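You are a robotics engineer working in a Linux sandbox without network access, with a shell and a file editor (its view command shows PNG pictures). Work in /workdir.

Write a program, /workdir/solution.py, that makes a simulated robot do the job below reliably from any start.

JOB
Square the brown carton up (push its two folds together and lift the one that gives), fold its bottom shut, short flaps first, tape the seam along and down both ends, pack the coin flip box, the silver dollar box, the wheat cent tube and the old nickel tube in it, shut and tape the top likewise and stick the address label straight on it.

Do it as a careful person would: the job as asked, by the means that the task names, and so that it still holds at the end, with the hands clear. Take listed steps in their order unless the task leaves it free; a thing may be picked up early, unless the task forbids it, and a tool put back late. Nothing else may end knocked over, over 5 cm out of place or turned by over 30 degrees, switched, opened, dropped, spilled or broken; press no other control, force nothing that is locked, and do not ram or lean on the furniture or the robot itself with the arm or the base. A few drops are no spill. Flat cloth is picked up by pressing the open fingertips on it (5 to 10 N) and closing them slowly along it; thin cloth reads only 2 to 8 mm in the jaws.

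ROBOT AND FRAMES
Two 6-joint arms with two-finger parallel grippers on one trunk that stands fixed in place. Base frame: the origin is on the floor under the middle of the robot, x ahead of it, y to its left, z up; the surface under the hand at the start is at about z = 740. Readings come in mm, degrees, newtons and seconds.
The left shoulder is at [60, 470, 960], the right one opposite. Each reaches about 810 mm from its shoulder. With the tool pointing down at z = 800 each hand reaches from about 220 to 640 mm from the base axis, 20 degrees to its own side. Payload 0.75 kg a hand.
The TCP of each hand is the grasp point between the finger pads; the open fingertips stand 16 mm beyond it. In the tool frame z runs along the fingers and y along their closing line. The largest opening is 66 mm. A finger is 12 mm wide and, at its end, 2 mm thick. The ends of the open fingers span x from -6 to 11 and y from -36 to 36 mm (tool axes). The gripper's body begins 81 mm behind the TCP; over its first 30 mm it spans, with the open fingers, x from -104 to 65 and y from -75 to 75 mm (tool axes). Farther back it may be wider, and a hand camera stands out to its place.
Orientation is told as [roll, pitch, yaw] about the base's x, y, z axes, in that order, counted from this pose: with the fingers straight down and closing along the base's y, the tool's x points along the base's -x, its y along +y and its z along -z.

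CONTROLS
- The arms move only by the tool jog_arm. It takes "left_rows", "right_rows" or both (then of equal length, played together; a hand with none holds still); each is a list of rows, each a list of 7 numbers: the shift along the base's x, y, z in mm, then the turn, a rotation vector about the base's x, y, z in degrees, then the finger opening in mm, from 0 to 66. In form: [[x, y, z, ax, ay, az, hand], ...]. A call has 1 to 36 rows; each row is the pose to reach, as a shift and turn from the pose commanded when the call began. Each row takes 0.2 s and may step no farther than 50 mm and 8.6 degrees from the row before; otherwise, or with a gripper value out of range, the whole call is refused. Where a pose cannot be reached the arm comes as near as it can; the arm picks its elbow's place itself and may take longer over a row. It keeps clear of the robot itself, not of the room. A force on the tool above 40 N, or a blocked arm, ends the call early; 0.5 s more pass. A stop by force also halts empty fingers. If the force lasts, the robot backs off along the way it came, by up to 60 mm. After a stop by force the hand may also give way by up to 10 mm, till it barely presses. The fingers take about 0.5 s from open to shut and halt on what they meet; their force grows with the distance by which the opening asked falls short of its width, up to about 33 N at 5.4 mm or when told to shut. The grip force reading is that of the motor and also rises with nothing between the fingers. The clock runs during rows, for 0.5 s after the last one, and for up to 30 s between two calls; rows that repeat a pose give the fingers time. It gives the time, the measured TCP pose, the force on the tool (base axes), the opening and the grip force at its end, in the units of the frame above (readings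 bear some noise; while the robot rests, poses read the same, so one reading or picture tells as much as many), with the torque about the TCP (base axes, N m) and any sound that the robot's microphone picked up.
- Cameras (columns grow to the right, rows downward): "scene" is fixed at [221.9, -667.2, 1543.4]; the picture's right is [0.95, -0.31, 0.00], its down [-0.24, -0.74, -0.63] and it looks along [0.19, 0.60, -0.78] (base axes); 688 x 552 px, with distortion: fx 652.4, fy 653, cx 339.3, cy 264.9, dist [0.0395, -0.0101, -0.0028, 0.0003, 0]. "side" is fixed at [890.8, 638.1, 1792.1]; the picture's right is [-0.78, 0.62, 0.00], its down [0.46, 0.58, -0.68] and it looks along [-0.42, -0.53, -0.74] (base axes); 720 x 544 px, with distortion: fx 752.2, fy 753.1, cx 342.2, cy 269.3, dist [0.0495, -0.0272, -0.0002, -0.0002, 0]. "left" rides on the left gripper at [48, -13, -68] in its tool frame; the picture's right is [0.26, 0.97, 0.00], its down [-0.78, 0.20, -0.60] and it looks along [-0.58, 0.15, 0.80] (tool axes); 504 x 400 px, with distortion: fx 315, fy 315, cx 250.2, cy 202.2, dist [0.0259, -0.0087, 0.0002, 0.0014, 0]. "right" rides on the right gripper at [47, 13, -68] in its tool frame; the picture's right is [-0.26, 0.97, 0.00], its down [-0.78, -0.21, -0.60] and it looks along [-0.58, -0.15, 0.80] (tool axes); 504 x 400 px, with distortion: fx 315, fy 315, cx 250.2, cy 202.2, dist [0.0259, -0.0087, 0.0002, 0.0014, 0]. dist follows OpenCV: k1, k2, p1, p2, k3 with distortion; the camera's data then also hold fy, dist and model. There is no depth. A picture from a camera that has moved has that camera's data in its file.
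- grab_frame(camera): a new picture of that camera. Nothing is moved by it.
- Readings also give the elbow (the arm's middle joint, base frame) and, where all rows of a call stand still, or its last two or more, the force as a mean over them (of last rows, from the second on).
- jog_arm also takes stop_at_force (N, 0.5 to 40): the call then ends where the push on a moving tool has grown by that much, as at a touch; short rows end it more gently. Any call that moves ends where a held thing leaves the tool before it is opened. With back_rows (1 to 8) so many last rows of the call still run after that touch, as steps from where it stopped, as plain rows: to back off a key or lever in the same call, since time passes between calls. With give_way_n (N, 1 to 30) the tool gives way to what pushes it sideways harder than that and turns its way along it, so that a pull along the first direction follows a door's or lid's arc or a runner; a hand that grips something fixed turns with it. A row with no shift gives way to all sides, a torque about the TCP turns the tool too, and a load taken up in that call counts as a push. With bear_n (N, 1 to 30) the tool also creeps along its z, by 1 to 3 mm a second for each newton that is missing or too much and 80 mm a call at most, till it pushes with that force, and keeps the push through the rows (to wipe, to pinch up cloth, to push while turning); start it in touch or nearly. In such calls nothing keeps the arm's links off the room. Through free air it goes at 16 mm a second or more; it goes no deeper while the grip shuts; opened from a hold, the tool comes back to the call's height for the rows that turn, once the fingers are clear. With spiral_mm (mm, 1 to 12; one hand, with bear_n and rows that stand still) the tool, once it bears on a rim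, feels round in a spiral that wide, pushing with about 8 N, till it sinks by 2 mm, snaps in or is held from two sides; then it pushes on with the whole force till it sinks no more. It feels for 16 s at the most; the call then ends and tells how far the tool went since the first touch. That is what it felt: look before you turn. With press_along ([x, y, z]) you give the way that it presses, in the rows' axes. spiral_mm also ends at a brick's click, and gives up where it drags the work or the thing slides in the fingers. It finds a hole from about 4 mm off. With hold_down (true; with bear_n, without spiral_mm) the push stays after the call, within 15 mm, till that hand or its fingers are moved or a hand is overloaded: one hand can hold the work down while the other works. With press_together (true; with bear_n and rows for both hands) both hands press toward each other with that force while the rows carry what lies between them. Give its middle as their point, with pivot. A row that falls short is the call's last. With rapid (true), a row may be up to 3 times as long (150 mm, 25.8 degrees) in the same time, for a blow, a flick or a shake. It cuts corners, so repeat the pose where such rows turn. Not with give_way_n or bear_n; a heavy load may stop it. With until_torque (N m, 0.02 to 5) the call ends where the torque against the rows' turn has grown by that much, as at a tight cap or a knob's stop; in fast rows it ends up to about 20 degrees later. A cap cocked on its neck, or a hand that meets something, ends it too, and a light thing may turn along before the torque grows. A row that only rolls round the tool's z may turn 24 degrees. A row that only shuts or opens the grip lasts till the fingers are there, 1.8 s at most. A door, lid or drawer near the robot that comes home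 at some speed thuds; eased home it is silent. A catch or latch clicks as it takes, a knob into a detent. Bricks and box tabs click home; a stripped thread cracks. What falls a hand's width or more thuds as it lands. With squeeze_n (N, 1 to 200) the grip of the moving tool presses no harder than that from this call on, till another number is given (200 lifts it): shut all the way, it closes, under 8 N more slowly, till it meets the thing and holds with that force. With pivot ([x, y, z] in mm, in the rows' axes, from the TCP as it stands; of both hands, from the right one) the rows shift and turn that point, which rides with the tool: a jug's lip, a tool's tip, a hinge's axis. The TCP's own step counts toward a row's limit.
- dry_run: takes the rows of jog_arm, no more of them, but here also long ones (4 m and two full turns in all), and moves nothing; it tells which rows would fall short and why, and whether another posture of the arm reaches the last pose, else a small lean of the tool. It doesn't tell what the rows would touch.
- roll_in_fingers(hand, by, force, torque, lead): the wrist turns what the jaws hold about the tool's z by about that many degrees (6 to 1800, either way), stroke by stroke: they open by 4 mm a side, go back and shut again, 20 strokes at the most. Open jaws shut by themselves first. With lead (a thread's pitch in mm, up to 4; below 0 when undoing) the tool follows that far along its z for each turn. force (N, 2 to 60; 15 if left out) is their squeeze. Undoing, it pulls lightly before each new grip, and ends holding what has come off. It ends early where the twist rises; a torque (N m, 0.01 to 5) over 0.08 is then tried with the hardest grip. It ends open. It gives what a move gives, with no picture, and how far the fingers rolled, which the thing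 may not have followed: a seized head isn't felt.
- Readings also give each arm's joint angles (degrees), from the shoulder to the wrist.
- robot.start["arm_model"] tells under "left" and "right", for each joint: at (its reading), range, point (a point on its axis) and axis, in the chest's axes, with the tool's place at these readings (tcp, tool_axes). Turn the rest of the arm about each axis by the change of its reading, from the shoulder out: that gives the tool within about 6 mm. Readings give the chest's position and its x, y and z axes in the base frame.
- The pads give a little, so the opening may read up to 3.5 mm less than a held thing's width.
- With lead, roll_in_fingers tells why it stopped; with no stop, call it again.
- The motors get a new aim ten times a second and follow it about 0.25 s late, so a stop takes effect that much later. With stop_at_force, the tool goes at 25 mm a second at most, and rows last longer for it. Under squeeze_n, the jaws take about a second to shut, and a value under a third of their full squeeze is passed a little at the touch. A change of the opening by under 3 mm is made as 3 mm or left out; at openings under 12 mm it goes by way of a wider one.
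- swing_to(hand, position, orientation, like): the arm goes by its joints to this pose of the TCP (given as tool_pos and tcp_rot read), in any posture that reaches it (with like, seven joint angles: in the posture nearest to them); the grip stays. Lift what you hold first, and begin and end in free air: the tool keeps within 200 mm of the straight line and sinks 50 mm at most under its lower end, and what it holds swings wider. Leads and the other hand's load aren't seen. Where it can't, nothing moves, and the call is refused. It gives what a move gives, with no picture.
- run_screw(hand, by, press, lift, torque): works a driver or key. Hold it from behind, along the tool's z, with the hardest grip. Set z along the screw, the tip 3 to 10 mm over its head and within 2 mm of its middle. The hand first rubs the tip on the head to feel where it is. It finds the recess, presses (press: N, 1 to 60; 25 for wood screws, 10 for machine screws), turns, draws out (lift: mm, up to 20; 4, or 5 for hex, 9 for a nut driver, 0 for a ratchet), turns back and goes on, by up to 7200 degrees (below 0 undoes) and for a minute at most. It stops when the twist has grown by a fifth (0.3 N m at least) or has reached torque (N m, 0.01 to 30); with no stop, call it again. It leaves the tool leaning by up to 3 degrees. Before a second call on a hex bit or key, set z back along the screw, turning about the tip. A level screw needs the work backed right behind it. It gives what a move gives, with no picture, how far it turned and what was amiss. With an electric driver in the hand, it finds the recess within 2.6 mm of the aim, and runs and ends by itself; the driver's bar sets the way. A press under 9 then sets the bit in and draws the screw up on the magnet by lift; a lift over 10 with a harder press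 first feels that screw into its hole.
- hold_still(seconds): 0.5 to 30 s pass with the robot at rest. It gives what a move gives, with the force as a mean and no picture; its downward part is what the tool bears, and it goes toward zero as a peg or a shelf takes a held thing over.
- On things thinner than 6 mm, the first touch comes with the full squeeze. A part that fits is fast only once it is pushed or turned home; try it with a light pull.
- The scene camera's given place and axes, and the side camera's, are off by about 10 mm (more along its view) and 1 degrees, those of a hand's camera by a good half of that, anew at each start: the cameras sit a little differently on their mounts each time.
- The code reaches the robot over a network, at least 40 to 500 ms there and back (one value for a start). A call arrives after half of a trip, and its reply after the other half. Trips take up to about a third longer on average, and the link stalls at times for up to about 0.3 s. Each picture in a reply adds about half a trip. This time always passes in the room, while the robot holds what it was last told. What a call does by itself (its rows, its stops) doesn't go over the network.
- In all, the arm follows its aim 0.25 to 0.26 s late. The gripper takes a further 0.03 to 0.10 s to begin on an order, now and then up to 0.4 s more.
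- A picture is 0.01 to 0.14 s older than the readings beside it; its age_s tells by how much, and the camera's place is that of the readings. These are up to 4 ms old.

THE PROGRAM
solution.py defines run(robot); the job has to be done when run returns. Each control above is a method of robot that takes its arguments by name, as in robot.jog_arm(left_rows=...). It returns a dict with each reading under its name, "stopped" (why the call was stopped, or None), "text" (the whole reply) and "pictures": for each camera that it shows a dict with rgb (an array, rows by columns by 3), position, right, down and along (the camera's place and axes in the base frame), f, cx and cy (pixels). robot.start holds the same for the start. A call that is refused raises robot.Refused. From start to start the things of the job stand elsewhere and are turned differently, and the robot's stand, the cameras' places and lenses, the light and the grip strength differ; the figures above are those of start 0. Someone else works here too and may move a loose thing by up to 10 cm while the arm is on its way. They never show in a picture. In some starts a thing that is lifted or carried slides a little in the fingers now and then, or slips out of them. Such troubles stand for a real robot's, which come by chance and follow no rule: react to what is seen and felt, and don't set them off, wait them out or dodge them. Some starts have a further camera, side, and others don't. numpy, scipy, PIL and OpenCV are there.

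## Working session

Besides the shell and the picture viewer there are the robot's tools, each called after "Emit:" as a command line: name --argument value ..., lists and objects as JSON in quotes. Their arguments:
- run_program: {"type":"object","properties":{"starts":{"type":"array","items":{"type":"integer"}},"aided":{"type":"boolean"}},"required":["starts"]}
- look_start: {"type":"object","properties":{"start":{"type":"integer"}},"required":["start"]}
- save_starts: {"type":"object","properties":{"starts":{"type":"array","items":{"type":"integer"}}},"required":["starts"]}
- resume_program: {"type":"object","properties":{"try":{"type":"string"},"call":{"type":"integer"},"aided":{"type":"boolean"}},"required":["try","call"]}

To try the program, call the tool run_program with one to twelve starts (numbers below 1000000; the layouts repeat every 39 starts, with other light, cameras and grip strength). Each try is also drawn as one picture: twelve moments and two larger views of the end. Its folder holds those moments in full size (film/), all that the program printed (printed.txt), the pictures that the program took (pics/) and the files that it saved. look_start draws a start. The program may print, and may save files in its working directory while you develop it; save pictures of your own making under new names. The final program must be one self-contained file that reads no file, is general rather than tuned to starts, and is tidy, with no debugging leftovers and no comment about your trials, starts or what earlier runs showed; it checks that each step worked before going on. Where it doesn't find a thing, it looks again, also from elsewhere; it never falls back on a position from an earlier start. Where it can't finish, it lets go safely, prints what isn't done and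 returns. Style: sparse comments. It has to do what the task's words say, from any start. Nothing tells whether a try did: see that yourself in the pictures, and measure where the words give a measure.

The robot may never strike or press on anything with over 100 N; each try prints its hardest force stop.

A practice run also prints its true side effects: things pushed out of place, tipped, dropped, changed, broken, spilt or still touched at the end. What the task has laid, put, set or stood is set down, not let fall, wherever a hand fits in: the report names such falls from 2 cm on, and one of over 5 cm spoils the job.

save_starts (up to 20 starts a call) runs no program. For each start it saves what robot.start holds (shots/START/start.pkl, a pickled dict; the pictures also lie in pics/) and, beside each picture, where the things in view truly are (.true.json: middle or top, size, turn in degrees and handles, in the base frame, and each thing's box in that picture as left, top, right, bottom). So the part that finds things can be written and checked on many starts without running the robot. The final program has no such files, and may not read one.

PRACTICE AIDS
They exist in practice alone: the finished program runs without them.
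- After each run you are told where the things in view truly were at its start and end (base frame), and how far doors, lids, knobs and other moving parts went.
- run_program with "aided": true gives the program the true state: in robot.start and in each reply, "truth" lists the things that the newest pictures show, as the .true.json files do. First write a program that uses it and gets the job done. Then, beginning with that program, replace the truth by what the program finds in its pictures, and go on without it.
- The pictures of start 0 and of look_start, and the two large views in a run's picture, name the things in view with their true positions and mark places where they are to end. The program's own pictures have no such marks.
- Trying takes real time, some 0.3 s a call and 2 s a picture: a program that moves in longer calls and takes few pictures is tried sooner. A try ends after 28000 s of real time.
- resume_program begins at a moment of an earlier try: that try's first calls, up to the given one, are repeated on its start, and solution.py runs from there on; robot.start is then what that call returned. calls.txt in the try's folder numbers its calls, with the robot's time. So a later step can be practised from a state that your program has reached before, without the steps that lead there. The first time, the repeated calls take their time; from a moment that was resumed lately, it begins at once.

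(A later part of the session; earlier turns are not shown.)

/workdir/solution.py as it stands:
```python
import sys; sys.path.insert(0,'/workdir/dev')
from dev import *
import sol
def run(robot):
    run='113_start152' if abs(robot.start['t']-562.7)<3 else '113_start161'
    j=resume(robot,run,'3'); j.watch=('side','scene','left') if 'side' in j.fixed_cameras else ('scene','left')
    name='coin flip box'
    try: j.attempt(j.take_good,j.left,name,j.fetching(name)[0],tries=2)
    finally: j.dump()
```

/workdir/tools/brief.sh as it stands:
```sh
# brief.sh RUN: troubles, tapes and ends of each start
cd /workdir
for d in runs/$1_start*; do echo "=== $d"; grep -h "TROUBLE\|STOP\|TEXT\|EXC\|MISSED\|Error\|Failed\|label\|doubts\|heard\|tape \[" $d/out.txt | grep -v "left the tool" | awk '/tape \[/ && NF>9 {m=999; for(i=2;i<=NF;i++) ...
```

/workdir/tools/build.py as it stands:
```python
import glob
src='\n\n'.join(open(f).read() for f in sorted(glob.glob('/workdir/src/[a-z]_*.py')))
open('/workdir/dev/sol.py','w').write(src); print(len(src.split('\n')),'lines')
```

```bash
cd /workdir && wc -l src/*.py && cat tools/full.sh && sh tools/full.sh && cat solution.py | head -40
```

```text
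   475 src/a_base.py
   202 src/b_see.py
   274 src/c_fit.py
   332 src/d_ways.py
   242 src/e_plan.py
   327 src/f_job.py
   604 src/g_job.py
  2456 total
cd /workdir; python3 tools/build.py
cat > solution.py <<X
import sys; sys.path.insert(0,'/workdir/dev')
from dev import *
def run(robot):
    j=Dev(robot); ${3:-pass}; j.go(${1:-0},${2:-99})
X
2469 lines
import sys; sys.path.insert(0,'/workdir/dev')
from dev import *
def run(robot):
    j=Dev(robot); pass; j.go(0,99)
```

Emit:
run_program --starts '[196,200,176,168,197,204,181,186,191]' --aided true

```text
start 196: the program ran to its end; ended at 1241 s after 575 calls; force stops 0; side effects: none; picture: runs/118_start196/film.png
truly, at the start (base frame, mm): brown carton middle [533.0, -236.0, 742.0], turned -101.0 degrees; coin flip box middle [431.0, 148.0, 768.0], turned 77.0 degrees; brown carton inside top [492.0, -228.0, 818.0], turned -101.0 degrees; silver dollar box middle [521.0, 127.0, 761.0], turned 77.0 degrees; wheat cent tube middle [441.0, -2.0, 762.0], turned 77.0 degrees; old nickel tube middle [455.0, 56.0, 762.0], turned 77.0 degrees; address label middle [661.0, 89.0, 815.0], turned -90.0 degrees; brown carton left bottom flap middle [459.0, -185.0, 748.0], turned to 0.0 degrees (shut 90.0, open 0.0); brown carton front bottom flap middle [448.0, -219.0, 742.0], turned to 0.0 degrees (shut 90.0, open 0.0); brown carton back bottom flap middle [420.0, -366.0, 751.0], turned to 0.0 degrees (shut 90.0, open 0.0); brown carton left wall middle [540.0, -201.0, 748.0], turned to 2.0 degrees (shut 90.0, open 0.0); brown carton back wall middle [504.0, -383.0, 751.0], turned to 178.0 degrees (shut 90.0, open 0.0); brown carton left top flap middle [621.0, -217.0, 748.0], turned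 to 0.0 degrees (shut 90.0, open 0.0); brown carton front top flap middle [618.0, -252.0, 742.0], turned to 0.0 degrees (shut 90.0, open 0.0); brown carton back top flap middle [589.0, -400.0, 751.0], turned to 0.0 degrees (shut 90.0, open 0.0); goods board middle [460.0, 77.0, 744.0], turned 77.0 degrees
truly, at the end (base frame, mm): brown carton middle [399.0, -234.0, 790.0], turned 126.0 degrees; address label middle [445.0, -200.0, 840.0], turned -144.0 degrees; brown carton left top flap middle [504.0, -249.0, 834.0], turned to 90.0 degrees (shut 90.0, open 0.0); red tape gun middle [559.0, -610.0, 769.0], turned 15.0 degrees; brown carton front top flap middle [430.0, -212.0, 838.0], turned to 90.3 degrees (shut 90.0, open 0.0); brown carton left wall middle [527.0, -280.0, 790.0], turned to 89.5 degrees (shut 90.0, open 0.0); brown carton back top flap middle [492.0, -166.0, 838.0], turned to 90.1 degrees (shut 90.0, open 0.0)
truly, parts that move: brown carton left bottom flap turns from 90 (shut) to 0 (open) degrees: 0 at the start, -0.4 to 155 on the way, 89.7 at the end; brown carton front bottom flap turns from 90 (shut) to 0 (open) degrees: 0 at the start, -1.7 to 90.3 on the way, 90 at the end; brown carton back bottom flap turns from 90 (shut) to 0 (open) degrees: 0 at the start, -1.7 to 90.3 on the way, 90 at the end; brown carton left wall turns from 90 (shut) to 0 (open) degrees: 2 at the start, 2 to 135 on the way, 89.5 at the end; brown carton back wall turns from 90 (shut) to 0 (open) degrees: 178 at the start, 45 to 178 on the way, 90.5 at the end; brown carton left top flap turns from 90 (shut) to 0 (open) degrees: 0 at the start, -2 to 139.7 on the way, 90 at the end; brown carton front top flap turns from 90 (shut) to 0 (open) degrees: 0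 at the start, 0 to 90.3 on the way, 90.3 at the end; brown carton back top flap turns from 90 (shut) to 0 (open) degrees: 0 at the start, -4.1 to 90.3 on the way, 90.1 at the end

start 200: the program ran to its end; ended at 145 s after 66 calls; force stops 0; side effects: none; picture: runs/118_start200/film.png
truly, at the start (base frame, mm): brown carton middle [471.0, -133.0, 742.0], turned -94.0 degrees; coin flip box middle [474.0, 116.0, 768.0], turned -88.0 degrees; brown carton inside top [429.0, -130.0, 818.0], turned -94.0 degrees; silver dollar box middle [382.0, 113.0, 761.0], turned -88.0 degrees; wheat cent tube middle [426.0, 258.0, 762.0], turned -88.0 degrees; old nickel tube middle [428.0, 198.0, 762.0], turned -88.0 degrees; address label middle [570.0, 165.0, 815.0], turned -85.0 degrees; goods board middle [428.0, 176.0, 744.0], turned -88.0 degrees; brown carton left bottom flap middle [392.0, -92.0, 748.0], turned to 0.0 degrees (shut 90.0, open 0.0); brown carton front bottom flap middle [385.0, -127.0, 742.0], turned to 0.0 degrees (shut 90.0, open 0.0); brown carton back bottom flap middle [374.0, -276.0, 751.0], turned to 0.0 degrees (shut 90.0, open 0.0); brown carton left wall middle [474.0, -98.0, 748.0], turned to 2.0 degrees (shut 90.0, open 0.0); label feeder middle [596.0, 167.0, 777.0], turned -85.0 degrees; brown carton right bottom flap middle [375.0, -312.0, 744.0], turned to -0.0 degrees (shut 90.0, open 0.0); brown carton back wall middle [460.0, -283.0, 751.0], turned to 178.0 degrees (shut 90.0, open 0.0); brown carton left top flap middle [556.0, -104.0, 748.0], turned to 0.0 degrees (shut 90.0, open 0.0)
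truly, at the end (base frame, mm): brown carton middle [471.0, -133.0, 742.0], turned -94.0 degrees; coin flip box middle [474.0, 116.0, 768.0], turned -88.0 degrees; brown carton inside top [429.0, -130.0, 818.0], turned -94.0 degrees; silver dollar box middle [382.0, 113.0, 761.0], turned -88.0 degrees; wheat cent tube middle [426.0, 258.0, 762.0], turned -88.0 degrees; old nickel tube middle [428.0, 198.0, 762.0], turned -88.0 degrees; address label middle [570.0, 165.0, 815.0], turned -85.0 degrees; red tape gun middle [486.0, -481.0, 769.0], turned -8.0 degrees; brown carton right bottom flap middle [375.0, -312.0, 744.0], turned to -0.0 degrees (shut 90.0, open 0.0); brown carton right wall middle [458.0, -318.0, 744.0], turned to 2.0 degrees (shut 90.0, open 0.0); brown carton back bottom flap middle [374.0, -276.0, 751.0], turned to 0.0 degrees (shut 90.0, open 0.0); brown carton back wall middle [460.0, -283.0, 751.0], turned to 178.0 degrees (shut 90.0, open 0.0); brown carton right top flap middle [540.0, -324.0, 744.0], turned to -0.0 degrees (shut 90.0, open 0.0); brown carton back top flap middle [546.0, -289.0, 751.0], turned to 0.0 degrees (shut 90.0, open 0.0)
truly, parts that move: brown carton left bottom flap turns from 90 (shut) to 0 (open) degrees: 0 at the start, 0 to 0 on the way, 0 at the end; brown carton front bottom flap turns from 90 (shut) to 0 (open) degrees: 0 at the start, 0 to 0 on the way, 0 at the end; brown carton back bottom flap turns from 90 (shut) to 0 (open) degrees: 0 at the start, 0 to 0 on the way, 0 at the end; brown carton left wall turns from 90 (shut) to 0 (open) degrees: 2 at the start, 2 to 2 on the way, 2 at the end; brown carton right bottom flap turns from 90 (shut) to 0 (open) degrees: -0 at the start, -0 to -0 on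 the way, -0 at the end; brown carton back wall turns from 90 (shut) to 0 (open) degrees: 178 at the start, 178 to 178 on the way, 178 at the end; brown carton left top flap turns from 90 (shut) to 0 (open) degrees: 0 at the start, 0 to 0 on the way, 0 at the end; brown carton right wall turns from 90 (shut) to 0 (open) degrees: 2 at the start, 2 to 2 on the way, 2 at the end

start 176: the program ran to its end; ended at 1279 s after 555 calls; force stops 0; side effects: none; picture: runs/118_start176/film.png
truly, at the start (base frame, mm): brown carton middle [447.0, -16.0, 742.0], turned -120.0 degrees; coin flip box middle [314.0, 232.0, 768.0], turned -172.0 degrees; brown carton inside top [410.0, 5.0, 818.0], turned -120.0 degrees; silver dollar box middle [301.0, 324.0, 761.0], turned -172.0 degrees; wheat cent tube middle [450.0, 296.0, 762.0], turned -172.0 degrees; old nickel tube middle [391.0, 288.0, 762.0], turned -172.0 degrees; address label middle [548.0, 247.0, 815.0], turned -81.0 degrees; brown carton front bottom flap middle [372.0, 27.0, 742.0], turned to 0.0 degrees (shut 90.0, open 0.0); brown carton left bottom flap middle [392.0, 56.0, 748.0], turned to 0.0 degrees (shut 90.0, open 0.0); brown carton back bottom flap middle [297.0, -103.0, 751.0], turned to 0.0 degrees (shut 90.0, open 0.0); brown carton left wall middle [464.0, 15.0, 748.0], turned to 2.0 degrees (shut 90.0, open 0.0); brown carton back wall middle [373.0, -146.0, 751.0], turned to 178.0 degrees (shut 90.0, open 0.0); goods board middle [369.0, 285.0, 744.0], turned -172.0 degrees; brown carton right bottom flap middle [284.0, -136.0, 744.0], turned to -0.0 degrees (shut 90.0, open 0.0); brown carton right wall middle [355.0, -177.0, 744.0], turned to 2.0 degrees (shut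 90.0, open 0.0); label feeder middle [574.0, 251.0, 777.0], turned -81.0 degrees
truly, at the end (base frame, mm): brown carton middle [375.0, -194.0, 790.0], turned 127.0 degrees; address label middle [419.0, -163.0, 840.0], turned -143.0 degrees; red tape gun middle [445.0, -426.0, 769.0], turned 21.0 degrees; goods board middle [369.0, 285.0, 744.0], turned -172.0 degrees; brown carton left top flap middle [480.0, -206.0, 834.0], turned to 90.0 degrees (shut 90.0, open 0.0); label feeder middle [574.0, 251.0, 777.0], turned -81.0 degrees; brown carton front top flap middle [405.0, -171.0, 838.0], turned to 90.3 degrees (shut 90.0, open 0.0); brown carton left wall middle [503.0, -237.0, 790.0], turned to 89.5 degrees (shut 90.0, open 0.0)
truly, parts that move: brown carton front bottom flap turns from 90 (shut) to 0 (open) degrees: 0 at the start, -1 to 90.3 on the way, 90 at the end; brown carton left bottom flap turns from 90 (shut) to 0 (open) degrees: 0 at the start, -2.2 to 156.2 on the way, 89.7 at the end; brown carton back bottom flap turns from 90 (shut) to 0 (open) degrees: 0 at the start, -1.7 to 90.3 on the way, 90 at the end; brown carton left wall turns from 90 (shut) to 0 (open) degrees: 2 at the start, 2 to 135 on the way, 89.5 at the end; brown carton back wall turns from 90 (shut) to 0 (open) degrees: 178 at the start, 45 to 178 on the way, 90.5 at the end; brown carton right bottom flap turns from 90 (shut) to 0 (open) degrees: -0 at the start, -0.3 to 154.9 on the way, 89.7 at the end; brown carton right wall turns from 90 (shut) to 0 (open) degrees: 2 at the start, 2 to 135 on the way, 89.5 at the end; brown carton front top flap turns from 90 (shut) to 0 (open) degrees: 0 at the start, 0 to 90.5 on the way, 90.3 at the end

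start 168: the program ran to its end; ended at 1445 s after 628 calls; force stops 0; side effects: none; picture: runs/118_start168/film.png
truly, at the start (base frame, mm): coin flip box middle [394.0, 177.0, 768.0], turned 101.0 degrees; brown carton inside top [494.0, -143.0, 818.0], turned -98.0 degrees; silver dollar box middle [484.0, 196.0, 761.0], turned 101.0 degrees; wheat cent tube middle [464.0, 45.0, 762.0], turned 101.0 degrees; old nickel tube middle [453.0, 104.0, 762.0], turned 101.0 degrees; address label middle [659.0, 117.0, 815.0], turned -120.0 degrees; goods board middle [449.0, 125.0, 744.0], turned 101.0 degrees; brown carton front bottom flap middle [450.0, -136.0, 742.0], turned to 0.0 degrees (shut 90.0, open 0.0); brown carton left bottom flap middle [459.0, -102.0, 748.0], turned to 0.0 degrees (shut 90.0, open 0.0); brown carton back bottom flap middle [428.0, -285.0, 751.0], turned to 0.0 degrees (shut 90.0, open 0.0); brown carton right bottom flap middle [427.0, -320.0, 744.0], turned to -0.0 degrees (shut 90.0, open 0.0); brown carton left wall middle [540.0, -114.0, 748.0], turned to 2.0 degrees (shut 90.0, open 0.0); brown carton back wall middle [514.0, -297.0, 751.0], turned to 178.0 degrees (shut 90.0, open 0.0); brown carton right wall middle [509.0, -332.0, 744.0], turned to 2.0 degrees (shut 90.0, open 0.0); brown carton left top flap middle [622.0, -126.0, 748.0], turned to 0.0 degrees (shut 90.0, open 0.0); brown carton front top flap middle [621.0, -161.0, 742.0], turned to 0.0 degrees (shut 90.0, open 0.0)
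truly, at the end (base frame, mm): brown carton middle [397.0, -217.0, 790.0], turned 126.0 degrees; address label middle [445.0, -188.0, 840.0], turned -143.0 degrees; red tape gun middle [561.0, -588.0, 769.0], turned 7.0 degrees; brown carton left top flap middle [503.0, -230.0, 834.0], turned to 90.0 degrees (shut 90.0, open 0.0); brown carton front top flap middle [428.0, -194.0, 838.0], turned to 90.3 degrees (shut 90.0, open 0.0); brown carton left wall middle [526.0, -261.0, 790.0], turned to 89.7 degrees (shut 90.0, open 0.0)
truly, parts that move: brown carton front bottom flap turns from 90 (shut) to 0 (open) degrees: 0 at the start, -0.8 to 90.3 on the way, 90 at the end; brown carton left bottom flap turns from 90 (shut) to 0 (open) degrees: 0 at the start, 0 to 155.4 on the way, 89.7 at the end; brown carton back bottom flap turns from 90 (shut) to 0 (open) degrees: 0 at the start, -2.3 to 90.3 on the way, 90 at the end; brown carton right bottom flap turns from 90 (shut) to 0 (open) degrees: -0 at the start, -1.5 to 142.4 on the way, 89.7 at the end; brown carton left wall turns from 90 (shut) to 0 (open) degrees: 2 at the start, 2 to 135 on the way, 89.7 at the end; brown carton back wall turns from 90 (shut) to 0 (open) degrees: 178 at the start, 45 to 178 on the way, 90.3 at the end; brown carton right wall turns from 90 (shut) to 0 (open) degrees: 2 at the start, 2 to 135 on the way, 89.7 at the end; brown carton left top flap turns from 90 (shut) to 0 (open) degrees: 0 at the start, 0 to 139.7 on the way, 90 at the end

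start 197: the program ran to its end; ended at 827 s after 221 calls; force stops 0; side effects: none; picture: runs/118_start197/film.png
truly, at the start (base frame, mm): brown carton middle [433.0, -208.0, 742.0], turned -92.0 degrees; coin flip box middle [340.0, 139.0, 768.0], turned 93.0 degrees; brown carton inside top [391.0, -207.0, 818.0], turned -92.0 degrees; silver dollar box middle [431.0, 144.0, 761.0], turned 93.0 degrees; wheat cent tube middle [391.0, -2.0, 762.0], turned 93.0 degrees; old nickel tube middle [388.0, 58.0, 762.0], turned 93.0 degrees; address label middle [543.0, 27.0, 815.0], turned -75.0 degrees; brown carton back wall middle [429.0, -358.0, 751.0], turned to 178.0 degrees (shut 90.0, open 0.0); brown carton back bottom flap middle [343.0, -356.0, 751.0], turned to 0.0 degrees (shut 90.0, open 0.0); brown carton front bottom flap middle [347.0, -206.0, 742.0], turned to 0.0 degrees (shut 90.0, open 0.0); brown carton right wall middle [428.0, -394.0, 744.0], turned to 2.0 degrees (shut 90.0, open 0.0); brown carton right bottom flap middle [346.0, -391.0, 744.0], turned to -0.0 degrees (shut 90.0, open 0.0); brown carton left wall middle [434.0, -173.0, 748.0], turned to 2.0 degrees (shut 90.0, open 0.0); brown carton left bottom flap middle [352.0, -171.0, 748.0], turned to 0.0 degrees (shut 90.0, open 0.0); brown carton back top flap middle [516.0, -361.0, 751.0], turned to 0.0 degrees (shut 90.0, open 0.0); brown carton front top flap middle [520.0, -211.0, 742.0], turned to 0.0 degrees (shut 90.0, open 0.0)
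truly, at the end (base frame, mm): brown carton middle [394.0, -315.0, 742.0], turned -43.0 degrees; coin flip box middle [340.0, 139.0, 768.0], turned 93.0 degrees; brown carton inside top [365.0, -346.0, 818.0], turned -43.0 degrees; silver dollar box middle [431.0, 145.0, 761.0], turned 93.0 degrees; wheat cent tube middle [391.0, 17.0, 762.0], turned 93.0 degrees; old nickel tube middle [388.0, 58.0, 762.0], turned 93.0 degrees; address label middle [543.0, 27.0, 815.0], turned -75.0 degrees
truly, parts that move: brown carton back wall turns from 90 (shut) to 0 (open) degrees: 178 at the start, 45 to 178 on the way, 102.2 at the end; brown carton back bottom flap turns from 90 (shut) to 0 (open) degrees: 0 at the start, -0.9 to 0 on the way, -0.9 at the end; brown carton front bottom flap turns from 90 (shut) to 0 (open) degrees: 0 at the start, 0 to 1.2 on the way, 1.2 at the end; brown carton right wall turns from 90 (shut) to 0 (open) degrees: 2 at the start, 2 to 135 on the way, 77.8 at the end; brown carton right bottom flap turns from 90 (shut) to 0 (open) degrees: -0 at the start, -0 to -0 on the way, 0 at the end; brown carton left wall turns from 90 (shut) to 0 (open) degrees: 2 at the start, 2 to 135 on the way, 77.8 at the end; brown carton left bottom flap turns from 90 (shut) to 0 (open) degrees: 0 at the start, 0 to 0 on the way, 0 at the end; brown carton back top flap turns from 90 (shut) to 0 (open) degrees: 0 at the start, 0 to 0 on the way, 0 at the end

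start 204: the program ran to its end; ended at 1211 s after 545 calls; force stops 0; side effects: none; picture: runs/118_start204/film.png
truly, at the start (base frame, mm): brown carton middle [420.0, -157.0, 742.0], turned -93.0 degrees; coin flip box middle [422.0, 107.0, 768.0], turned 2.0 degrees; brown carton inside top [378.0, -155.0, 818.0], turned -93.0 degrees; silver dollar box middle [425.0, 15.0, 761.0], turned 2.0 degrees; wheat cent tube middle [279.0, 59.0, 762.0], turned 2.0 degrees; old nickel tube middle [339.0, 61.0, 762.0], turned 2.0 degrees; address label middle [566.0, 144.0, 815.0], turned -105.0 degrees; goods board middle [361.0, 61.0, 744.0], turned 2.0 degrees; brown carton back bottom flap middle [327.0, -303.0, 751.0], turned to 0.0 degrees (shut 90.0, open 0.0); brown carton front bottom flap middle [334.0, -153.0, 742.0], turned to 0.0 degrees (shut 90.0, open 0.0); brown carton back wall middle [413.0, -307.0, 751.0], turned to 178.0 degrees (shut 90.0, open 0.0); brown carton left bottom flap middle [339.0, -118.0, 748.0], turned to 0.0 degrees (shut 90.0, open 0.0); brown carton left wall middle [422.0, -122.0, 748.0], turned to 2.0 degrees (shut 90.0, open 0.0); brown carton right bottom flap middle [329.0, -338.0, 744.0], turned to -0.0 degrees (shut 90.0, open 0.0); brown carton right wall middle [412.0, -342.0, 744.0], turned to 2.0 degrees (shut 90.0, open 0.0); label feeder middle [591.0, 137.0, 777.0], turned -105.0 degrees
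truly, at the end (base frame, mm): brown carton middle [376.0, -218.0, 790.0], turned 121.0 degrees; address label middle [424.0, -193.0, 840.0], turned -149.0 degrees; red tape gun middle [458.0, -489.0, 769.0], turned 7.0 degrees; brown carton left top flap middle [479.0, -242.0, 834.0], turned to 90.0 degrees (shut 90.0, open 0.0); brown carton front top flap middle [409.0, -199.0, 838.0], turned to 90.3 degrees (shut 90.0, open 0.0); brown carton left wall middle [499.0, -275.0, 790.0], turned to 89.4 degrees (shut 90.0, open 0.0); brown carton back top flap middle [475.0, -158.0, 838.0], turned to 90.1 degrees (shut 90.0, open 0.0)
truly, parts that move: brown carton back bottom flap turns from 90 (shut) to 0 (open) degrees: 0 at the start, -1.7 to 90.4 on the way, 90 at the end; brown carton front bottom flap turns from 90 (shut) to 0 (open) degrees: 0 at the start, -1 to 90.4 on the way, 90 at the end; brown carton back wall turns from 90 (shut) to 0 (open) degrees: 178 at the start, 45 to 178 on the way, 90.6 at the end; brown carton left bottom flap turns from 90 (shut) to 0 (open) degrees: 0 at the start, -1.7 to 153.7 on the way, 89.7 at the end; brown carton left wall turns from 90 (shut) to 0 (open) degrees: 2 at the start, 2 to 135 on the way, 89.4 at the end; brown carton right bottom flap turns from 90 (shut) to 0 (open) degrees: -0 at the start, -1.6 to 155.4 on the way, 89.7 at the end; brown carton right wall turns from 90 (shut) to 0 (open) degrees: 2 at the start, 2 to 135 on the way, 89.4 at the end; brown carton back top flap turns from 90 (shut) to 0 (open) degrees: 0 at the start, -3.7 to 90.3 on the way, 90.1 at the end

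start 181: the program ran to its end; ended at 1452 s after 639 calls; force stops 1, the hardest at 40 N; side effects: none; picture: runs/118_start181/film.png
truly, at the start (base frame, mm): brown carton middle [395.0, -117.0, 742.0], turned -105.0 degrees; coin flip box middle [393.0, 109.0, 768.0], turned -77.0 degrees; brown carton inside top [354.0, -106.0, 818.0], turned -105.0 degrees; silver dollar box middle [303.0, 89.0, 761.0], turned -77.0 degrees; wheat cent tube middle [318.0, 240.0, 762.0], turned -77.0 degrees; old nickel tube middle [332.0, 182.0, 762.0], turned -77.0 degrees; address label middle [501.0, 195.0, 815.0], turned -80.0 degrees; brown carton left bottom flap middle [324.0, -62.0, 748.0], turned to 0.0 degrees (shut 90.0, open 0.0); brown carton front bottom flap middle [312.0, -95.0, 742.0], turned to 0.0 degrees (shut 90.0, open 0.0); goods board middle [336.0, 160.0, 744.0], turned -77.0 degrees; brown carton left wall middle [404.0, -83.0, 748.0], turned to 2.0 degrees (shut 90.0, open 0.0); brown carton back bottom flap middle [274.0, -240.0, 751.0], turned to 0.0 degrees (shut 90.0, open 0.0); brown carton back wall middle [358.0, -262.0, 751.0], turned to 178.0 degrees (shut 90.0, open 0.0); brown carton right bottom flap middle [269.0, -275.0, 744.0], turned to -0.0 degrees (shut 90.0, open 0.0); brown carton left top flap middle [484.0, -104.0, 748.0], turned to 0.0 degrees (shut 90.0, open 0.0); brown carton right wall middle [349.0, -296.0, 744.0], turned to 2.0 degrees (shut 90.0, open 0.0)
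truly, at the end (base frame, mm): brown carton middle [322.0, -228.0, 790.0], turned 123.0 degrees; address label middle [501.0, 195.0, 815.0], turned -80.0 degrees; brown carton right top flap middle [347.0, -124.0, 832.0], turned to 92.6 degrees (shut 90.0, open 0.0); brown carton back top flap middle [419.0, -164.0, 838.0], turned to 90.5 degrees (shut 90.0, open 0.0); brown carton front top flap middle [354.0, -207.0, 838.0], turned to 90.5 degrees (shut 90.0, open 0.0); brown carton right wall middle [326.0, -92.0, 790.0], turned to 89.6 degrees (shut 90.0, open 0.0); brown carton back wall middle [451.0, -144.0, 790.0], turned to 90.4 degrees (shut 90.0, open 0.0); red tape gun middle [280.0, -39.0, 796.0], turned -115.0 degrees; brown carton left top flap middle [426.0, -248.0, 832.0], turned to 92.7 degrees (shut 90.0, open 0.0); brown carton left wall middle [447.0, -279.0, 790.0], turned to 89.6 degrees (shut 90.0, open 0.0); carton leaflet middle [640.0, -176.0, 873.0], turned -95.0 degrees; goods board middle [336.0, 162.0, 744.0], turned -78.0 degrees; label feeder middle [527.0, 200.0, 777.0], turned -80.0 degrees
truly, parts that move: brown carton left bottom flap turns from 90 (shut) to 0 (open) degrees: 0 at the start, -1.4 to 155.6 on the way, 89.7 at the end; brown carton front bottom flap turns from 90 (shut) to 0 (open) degrees: 0 at the start, -0.8 to 90.3 on the way, 90 at the end; brown carton left wall turns from 90 (shut) to 0 (open) degrees: 2 at the start, 2 to 135 on the way, 89.6 at the end; brown carton back bottom flap turns from 90 (shut) to 0 (open) degrees: 0 at the start, -2.2 to 90.4 on the way, 90.1 at the end; brown carton back wall turns from 90 (shut) to 0 (open) degrees: 178 at the start, 45 to 178 on the way, 90.4 at the end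; brown carton right bottom flap turns from 90 (shut) to 0 (open) degrees: -0 at the start, -1.9 to 154.5 on the way, 89.7 at the end; brown carton left top flap turns from 90 (shut) to 0 (open) degrees: 0 at the start, -1.5 to 139.7 on the way, 92.7 at the end; brown carton right wall turns from 90 (shut) to 0 (open) degrees: 2 at the start, 2 to 135 on the way, 89.6 at the end

start 186: the program ran to its end; ended at 1160 s after 534 calls; force stops 0; side effects: none; picture: runs/118_start186/film.png
truly, at the start (base frame, mm): brown carton middle [449.0, -133.0, 742.0], turned -122.0 degrees; coin flip box middle [414.0, 137.0, 768.0], turned -85.0 degrees; brown carton inside top [414.0, -110.0, 818.0], turned -122.0 degrees; silver dollar box middle [323.0, 130.0, 761.0], turned -85.0 degrees; wheat cent tube middle [359.0, 277.0, 762.0], turned -85.0 degrees; old nickel tube middle [364.0, 217.0, 762.0], turned -85.0 degrees; address label middle [566.0, 196.0, 815.0], turned -97.0 degrees; brown carton back bottom flap middle [296.0, -213.0, 751.0], turned to 0.0 degrees (shut 90.0, open 0.0); goods board middle [365.0, 195.0, 744.0], turned -85.0 degrees; brown carton front bottom flap middle [377.0, -87.0, 742.0], turned to 0.0 degrees (shut 90.0, open 0.0); brown carton left bottom flap middle [399.0, -59.0, 748.0], turned to 0.0 degrees (shut 90.0, open 0.0); brown carton back wall middle [369.0, -260.0, 751.0], turned to 178.0 degrees (shut 90.0, open 0.0); brown carton left wall middle [468.0, -103.0, 748.0], turned to 2.0 degrees (shut 90.0, open 0.0); brown carton back top flap middle [442.0, -306.0, 751.0], turned to 0.0 degrees (shut 90.0, open 0.0); brown carton front top flap middle [522.0, -179.0, 742.0], turned to 0.0 degrees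 (shut 90.0, open 0.0); label feeder middle [591.0, 193.0, 777.0], turned -97.0 degrees
truly, at the end (base frame, mm): brown carton middle [376.0, -212.0, 790.0], turned 126.0 degrees; address label middle [420.0, -181.0, 840.0], turned -143.0 degrees; red tape gun middle [453.0, -476.0, 769.0], turned 33.0 degrees; brown carton left top flap middle [481.0, -226.0, 834.0], turned to 90.0 degrees (shut 90.0, open 0.0); brown carton front top flap middle [407.0, -190.0, 838.0], turned to 90.3 degrees (shut 90.0, open 0.0); brown carton left wall middle [504.0, -257.0, 790.0], turned to 89.4 degrees (shut 90.0, open 0.0); goods board middle [365.0, 195.0, 744.0], turned -85.0 degrees; label feeder middle [592.0, 193.0, 777.0], turned -97.0 degrees
truly, parts that move: brown carton back bottom flap turns from 90 (shut) to 0 (open) degrees: 0 at the start, -1.8 to 90.4 on the way, 90 at the end; brown carton front bottom flap turns from 90 (shut) to 0 (open) degrees: 0 at the start, -1.8 to 90.4 on the way, 90 at the end; brown carton left bottom flap turns from 90 (shut) to 0 (open) degrees: 0 at the start, 0 to 154.5 on the way, 89.7 at the end; brown carton back wall turns from 90 (shut) to 0 (open) degrees: 178 at the start, 45 to 178 on the way, 90.6 at the end; brown carton left wall turns from 90 (shut) to 0 (open) degrees: 2 at the start, 2 to 135 on the way, 89.4 at the end; brown carton back top flap turns from 90 (shut) to 0 (open) degrees: 0 at the start, -2.5 to 90.3 on the way, 90.1 at the end; brown carton front top flap turns from 90 (shut) to 0 (open) degrees: 0 at the start, -1.3 to 90.3 on the way, 90.3 at the end; brown carton left top flap turns from 90 (shut) to 0 (open) degrees: 0 at the start, -1.1 to 139.7 on the way, 90 at the end

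start 191: the program ran to its end; ended at 1283 s after 553 calls; force stops 0; side effects: none; picture: runs/118_start191/film.png
truly, at the start (base frame, mm): brown carton middle [451.0, -81.0, 742.0], turned -84.0 degrees; coin flip box middle [325.0, 411.0, 768.0], turned 77.0 degrees; brown carton inside top [409.0, -86.0, 818.0], turned -84.0 degrees; silver dollar box middle [415.0, 390.0, 761.0], turned 77.0 degrees; wheat cent tube middle [334.0, 261.0, 762.0], turned 77.0 degrees; old nickel tube middle [348.0, 319.0, 762.0], turned 77.0 degrees; address label middle [576.0, 205.0, 815.0], turned -99.0 degrees; goods board middle [354.0, 341.0, 744.0], turned 77.0 degrees; brown carton left bottom flap middle [365.0, -55.0, 748.0], turned to 0.0 degrees (shut 90.0, open 0.0); brown carton front bottom flap middle [365.0, -91.0, 742.0], turned to 0.0 degrees (shut 90.0, open 0.0); label feeder middle [602.0, 201.0, 777.0], turned -99.0 degrees; brown carton left wall middle [447.0, -46.0, 748.0], turned to 2.0 degrees (shut 90.0, open 0.0); brown carton back bottom flap middle [382.0, -240.0, 751.0], turned to 0.0 degrees (shut 90.0, open 0.0); brown carton left top flap middle [529.0, -37.0, 748.0], turned to 0.0 degrees (shut 90.0, open 0.0); brown carton right bottom flap middle [389.0, -274.0, 744.0], turned to -0.0 degrees (shut 90.0, open 0.0); brown carton back wall middle [467.0, -230.0, 751.0], turned to 178.0 degrees (shut 90.0, open 0.0)
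truly, at the end (base frame, mm): brown carton middle [379.0, -192.0, 790.0], turned 123.0 degrees; address label middle [418.0, -158.0, 840.0], turned -147.0 degrees; red tape gun middle [466.0, -446.0, 769.0], turned 21.0 degrees; goods board middle [354.0, 341.0, 744.0], turned 77.0 degrees; brown carton left top flap middle [483.0, -211.0, 834.0], turned to 90.0 degrees (shut 90.0, open 0.0); brown carton front top flap middle [411.0, -171.0, 838.0], turned to 90.3 degrees (shut 90.0, open 0.0); brown carton left wall middle [504.0, -243.0, 790.0], turned to 89.4 degrees (shut 90.0, open 0.0); label feeder middle [602.0, 201.0, 777.0], turned -99.0 degrees
truly, parts that move: brown carton left bottom flap turns from 90 (shut) to 0 (open) degrees: 0 at the start, -2.8 to 156.6 on the way, 89.7 at the end; brown carton front bottom flap turns from 90 (shut) to 0 (open) degrees: 0 at the start, -1 to 90.3 on the way, 90 at the end; brown carton left wall turns from 90 (shut) to 0 (open) degrees: 2 at the start, 2 to 135 on the way, 89.4 at the end; brown carton back bottom flap turns from 90 (shut) to 0 (open) degrees: 0 at the start, -1.6 to 90.4 on the way, 90 at the end; brown carton left top flap turns from 90 (shut) to 0 (open) degrees: 0 at the start, -1.6 to 139.7 on the way, 90 at the end; brown carton right bottom flap turns from 90 (shut) to 0 (open) degrees: -0 at the start, -0.7 to 154.9 on the way, 89.7 at the end; brown carton back wall turns from 90 (shut) to 0 (open) degrees: 178 at the start, 45 to 178 on the way, 90.6 at the end; brown carton front top flap turns from 90 (shut) to 0 (open) degrees: 0 at the start, -0.3 to 90.4 on the way, 90.3 at the end
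```

```bash
cd /workdir && sh tools/brief.sh 118 2>&1 | cut -c1-220 | tail -80; for s in 200 197 181; do echo == $s; cat runs/118_start$s/printed.txt | tail -5; done
```

```text
#605 gun [ 514.  -376.2 -174.4   -1. ] m4 err [ 188.  -419.2  -59.4] MISSED
#611 gun [ 565.8 -308.  -155.7   -1. ] m6 err [ 239.8 -351.   -40.7] MISSED
#618 gun [ 570.5 -306.2 -156.2   -1. ] m6 err [ 244.5 -349.2  -41.2] MISSED
  TROUBLE put_gun_back the gun is not to be seen
#626 gun [ 514.2 -376.7 -174.3   -1. ] m4 err [ 188.2 -419.7  -59.3] MISSED
#632 gun [ 569.1 -306.2 -156.    -1. ] m6 err [ 243.1 -349.2  -41. ] MISSED
#639 gun [ 568.6 -306.3 -155.9   -1. ] m6 err [ 242.6 -349.3  -40.9] MISSED
  TROUBLE put_gun_back the gun is not to be seen
    raise Failed(f'the {name} is not to be seen')
sol.Failed: the gun is not to be seen
doubts []
=== runs/118_start186
   1 0 (-4.9,-2.8) 3 0 (4.,0.5) 7 0 (4.1,0.6) 12 0 (3.1,-3.9) 13 0 (0.1,-0.8) 13 1 [0.2 0.1 1.1] #197 gun [ 382.7 -539.6   34.2    1. ] m43 err [0.7 2.4 1.2] 
  tape [15. 15. 15. 14.] top min 83  tape [68. 62. 60. 57.]
#464 Fl29 #465 Fl31    1 0 [-6.2  0.9 -4.2] #466 Fl29    3 0 (2.2,2.9) 7 0 [3.5 0.3 0.9] #468 Fl32 #469 Fl30    12 0 (4.1,-3.2) 13 0 [-0.8 -1.  -2.2] #473 Fl29    14 2 [ 
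  tape [20. 22. 21. 25.] top min 82  tape [52. 48. 45. 47.]
  label on feeder [0.  0.2 0. ] [0.6 0.1 1. ]
  label -3.3824448844537764 -23.093274949482396 1.8914750530613986 59.57143
SAVED 6 call 532 t 1151.1 == 6 label done, real 94
doubts []
=== runs/118_start191
   1 0 (-0.3,-2.2) 2 0 (-0.8,-2.1) 6 0 (3.7,-0.8) 11 0 (2.8,-4.1) 12 0 (-1.5,-0.5) 12 1 [ 2.1 -0.7  1.8] #212 gun [ 391.9 -490.8   22.7    1. ] m41 err [5.9 4.2 1.7] 
  tape [20. 15. 15. 14.] top min 83  tape [67. 63. 63. 64.]
   1 0 (-0.4,-2.6) 2 0 (-0.1,-1.5) 6 0 (4.2,-0.4) 11 0 (3.3,-3.1) 13 0 (-0.5,-1.) 14 2 [ 1.3 -0.7  1.4] #500 gun [ 390.4 -492.4   22.7    1. ] m42 err [5.4 3.6 1.7] 
  tape [21. 24. 27. 27.] top min 82  tape [58. 59. 59. 53.]
  label on feeder [0.  0.  0.4] [0.7 0.9 0.2]
  label 3.621623651706026 -24.629904701687302 0.16288715840049406 57.566803
SAVED 6 call 551 t 1273.4 == 6 label done, real 91
doubts []
=== runs/118_start196
   1 0 (-0.5,-2.1) 2 0 (-5.,-2.1) 6 0 (3.2,0.3) 11 0 (1.7,-3.3) 12 0 (0.1,-1.5) 12 1 [ 0.8 -0.9  0.1] #225 gun [ 464.1 -653.3   14.7    1. ] m45 err [-7.9 -1.3 -0.3] 
  tape [21. 22. 21. 22.] top min 81  tape [85. 82. 84. 84.]
   1 0 (-1.8,-3.1) 3 0 (0.8,-0.3) 7 0 (2.3,-1.4) 12 0 (2.1,-2.7) 13 0 (-0.6,-0.1) 14 1 [ 0.2 -0.8  1.5] #522 gun [ 464.6 -652.4   14.3    1. ] m46 err [-8.4 -2.4 -0.7] 
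  tape [26. 27. 27. 31.] top min 82  tape [63. 61. 60. 58.]
  label on feeder [0.  0.2 0.1] [0.8 0.7 0.9]
  label -1.4849124273988723 -17.763909221128145 0.8755016916575897 58.555984
SAVED 6 call 573 t 1233.1 == 6 label done, real 80
doubts []
=== runs/118_start197
#99 TEXT right hand out of reach, approached as far as the arm can: row 4 (row 4: the arm would meet the robot's body; short by 9.0 mm and 5.0 degrees)
  TROUBLE go_on the arm fell short of its way
#117 carton [345.2 -69.2 -89.5] m6 err [-103.6  296.9  -46.5] MISSED
#121 carton [345.3 -67.3 -89.3] m5 err [-103.5  298.9  -46.3] MISSED
  TROUBLE go_on the carton is not to be seen
#137 carton [345.2 -67.4 -89.3] m5 err [-103.6  298.8  -46.3] MISSED
#141 carton [424.3 -66.  -86.4] m3 err [-24.6 300.2 -43.4] MISSED
  TROUBLE go_on the carton is not to be seen
#157 carton [345.8 -67.8 -89.5] m5 err [-103.   298.4  -46.5] MISSED
#161 carton [346.8 -74.8 -87.5] m5 err [-102.   291.3  -44.5] MISSED
  TROUBLE go_on the carton is not to be seen
#177 carton [345.7 -67.1 -89.6] m5 err [-103.1  299.1  -46.6] MISSED
#181 carton [345.1 -69.7 -88.9] m5 err [-103.8  296.5  -45.9] MISSED
  TROUBLE go_on the carton is not to be seen
#197 carton [344.9 -67.4 -89.4] m5 err [-103.9  298.7  -46.4] MISSED
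#201 carton [345.6 -69.2 -88. ] m5 err [-103.3  296.9  -45. ] MISSED
  TROUBLE go_on the carton is not to be seen
#217 carton [345.5 -66.8 -89.5] m5 err [-103.4  299.3  -46.5] MISSED
#221 carton [424.2 -66.6 -86.6] m3 err [-24.6 299.5 -43.6] MISSED
  TROUBLE go_on the carton is not to be seen
    raise Failed('the carton is not to be seen')
sol.Failed: the carton is not to be seen
doubts []
=== runs/118_start200
#48 wheat cent tube [239.9 358.7  88.1 744.6  85.   28.   28. ] m11 err [-186.1  100.7   86.1   -3.4] MISSED
#54 wheat cent tube [ 239.  -106.6  137.3  747.9   85.    28.    28. ] m12 err [-187.  -364.6  -44.7   -0.1] MISSED
#60 wheat cent tube [ 232.3 -100.2  137.4  743.1   85.    28.    28. ] m10 err [-193.7 -358.2  -44.6   -4.9] MISSED
#66 wheat cent tube [ 237.5 -105.5  137.5  744.1   85.    28.    28. ] m8 err [-188.5 -363.5  -44.5   -3.9] MISSED
    raise Failed(f'the {name} is not to be seen')
sol.Failed: the wheat cent tube is not to be seen
doubts []
=== runs/118_start204
   1 0 (-1.5,-3.5) 3 0 (1.,0.1) 7 0 (3.8,0.) 12 0 (5.2,-4.9) 13 0 (0.1,-1.6) 13 1 [ 1.2 -0.9  0.3] #220 gun [ 360.3 -519.5    7.2    1. ] m44 err [-3.7 -1.5  0.2] 
  tape [18. 14. 15. 15.] top min 81  tape [68. 69. 70. 65.]
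  TROUBLE pack_good the silver dollar box has been moved
   1 0 (-2.3,-2.6) 3 0 (1.6,0.6) 7 0 (3.7,0.1) 12 0 (6.2,-3.6) 13 0 (0.,-2.6) 14 2 [1.6 0.  1.1] #492 gun [ 364.  -519.3    7.2    1. ] m45 err [-4.  -1.3  0.2] 
  tape [21. 32. 29. 27.] top min 82  tape [60. 60. 58. 53.]
  label on feeder [0.  0.1 0. ] [0.7 0.9 1. ]
  label -6.103794088976281 -21.742689905021273 0.2606750035265861 57.433964
SAVED 6 call 543 t 1202.0 == 6 label done, real 89
doubts []
== 200
== 197
== 181
```

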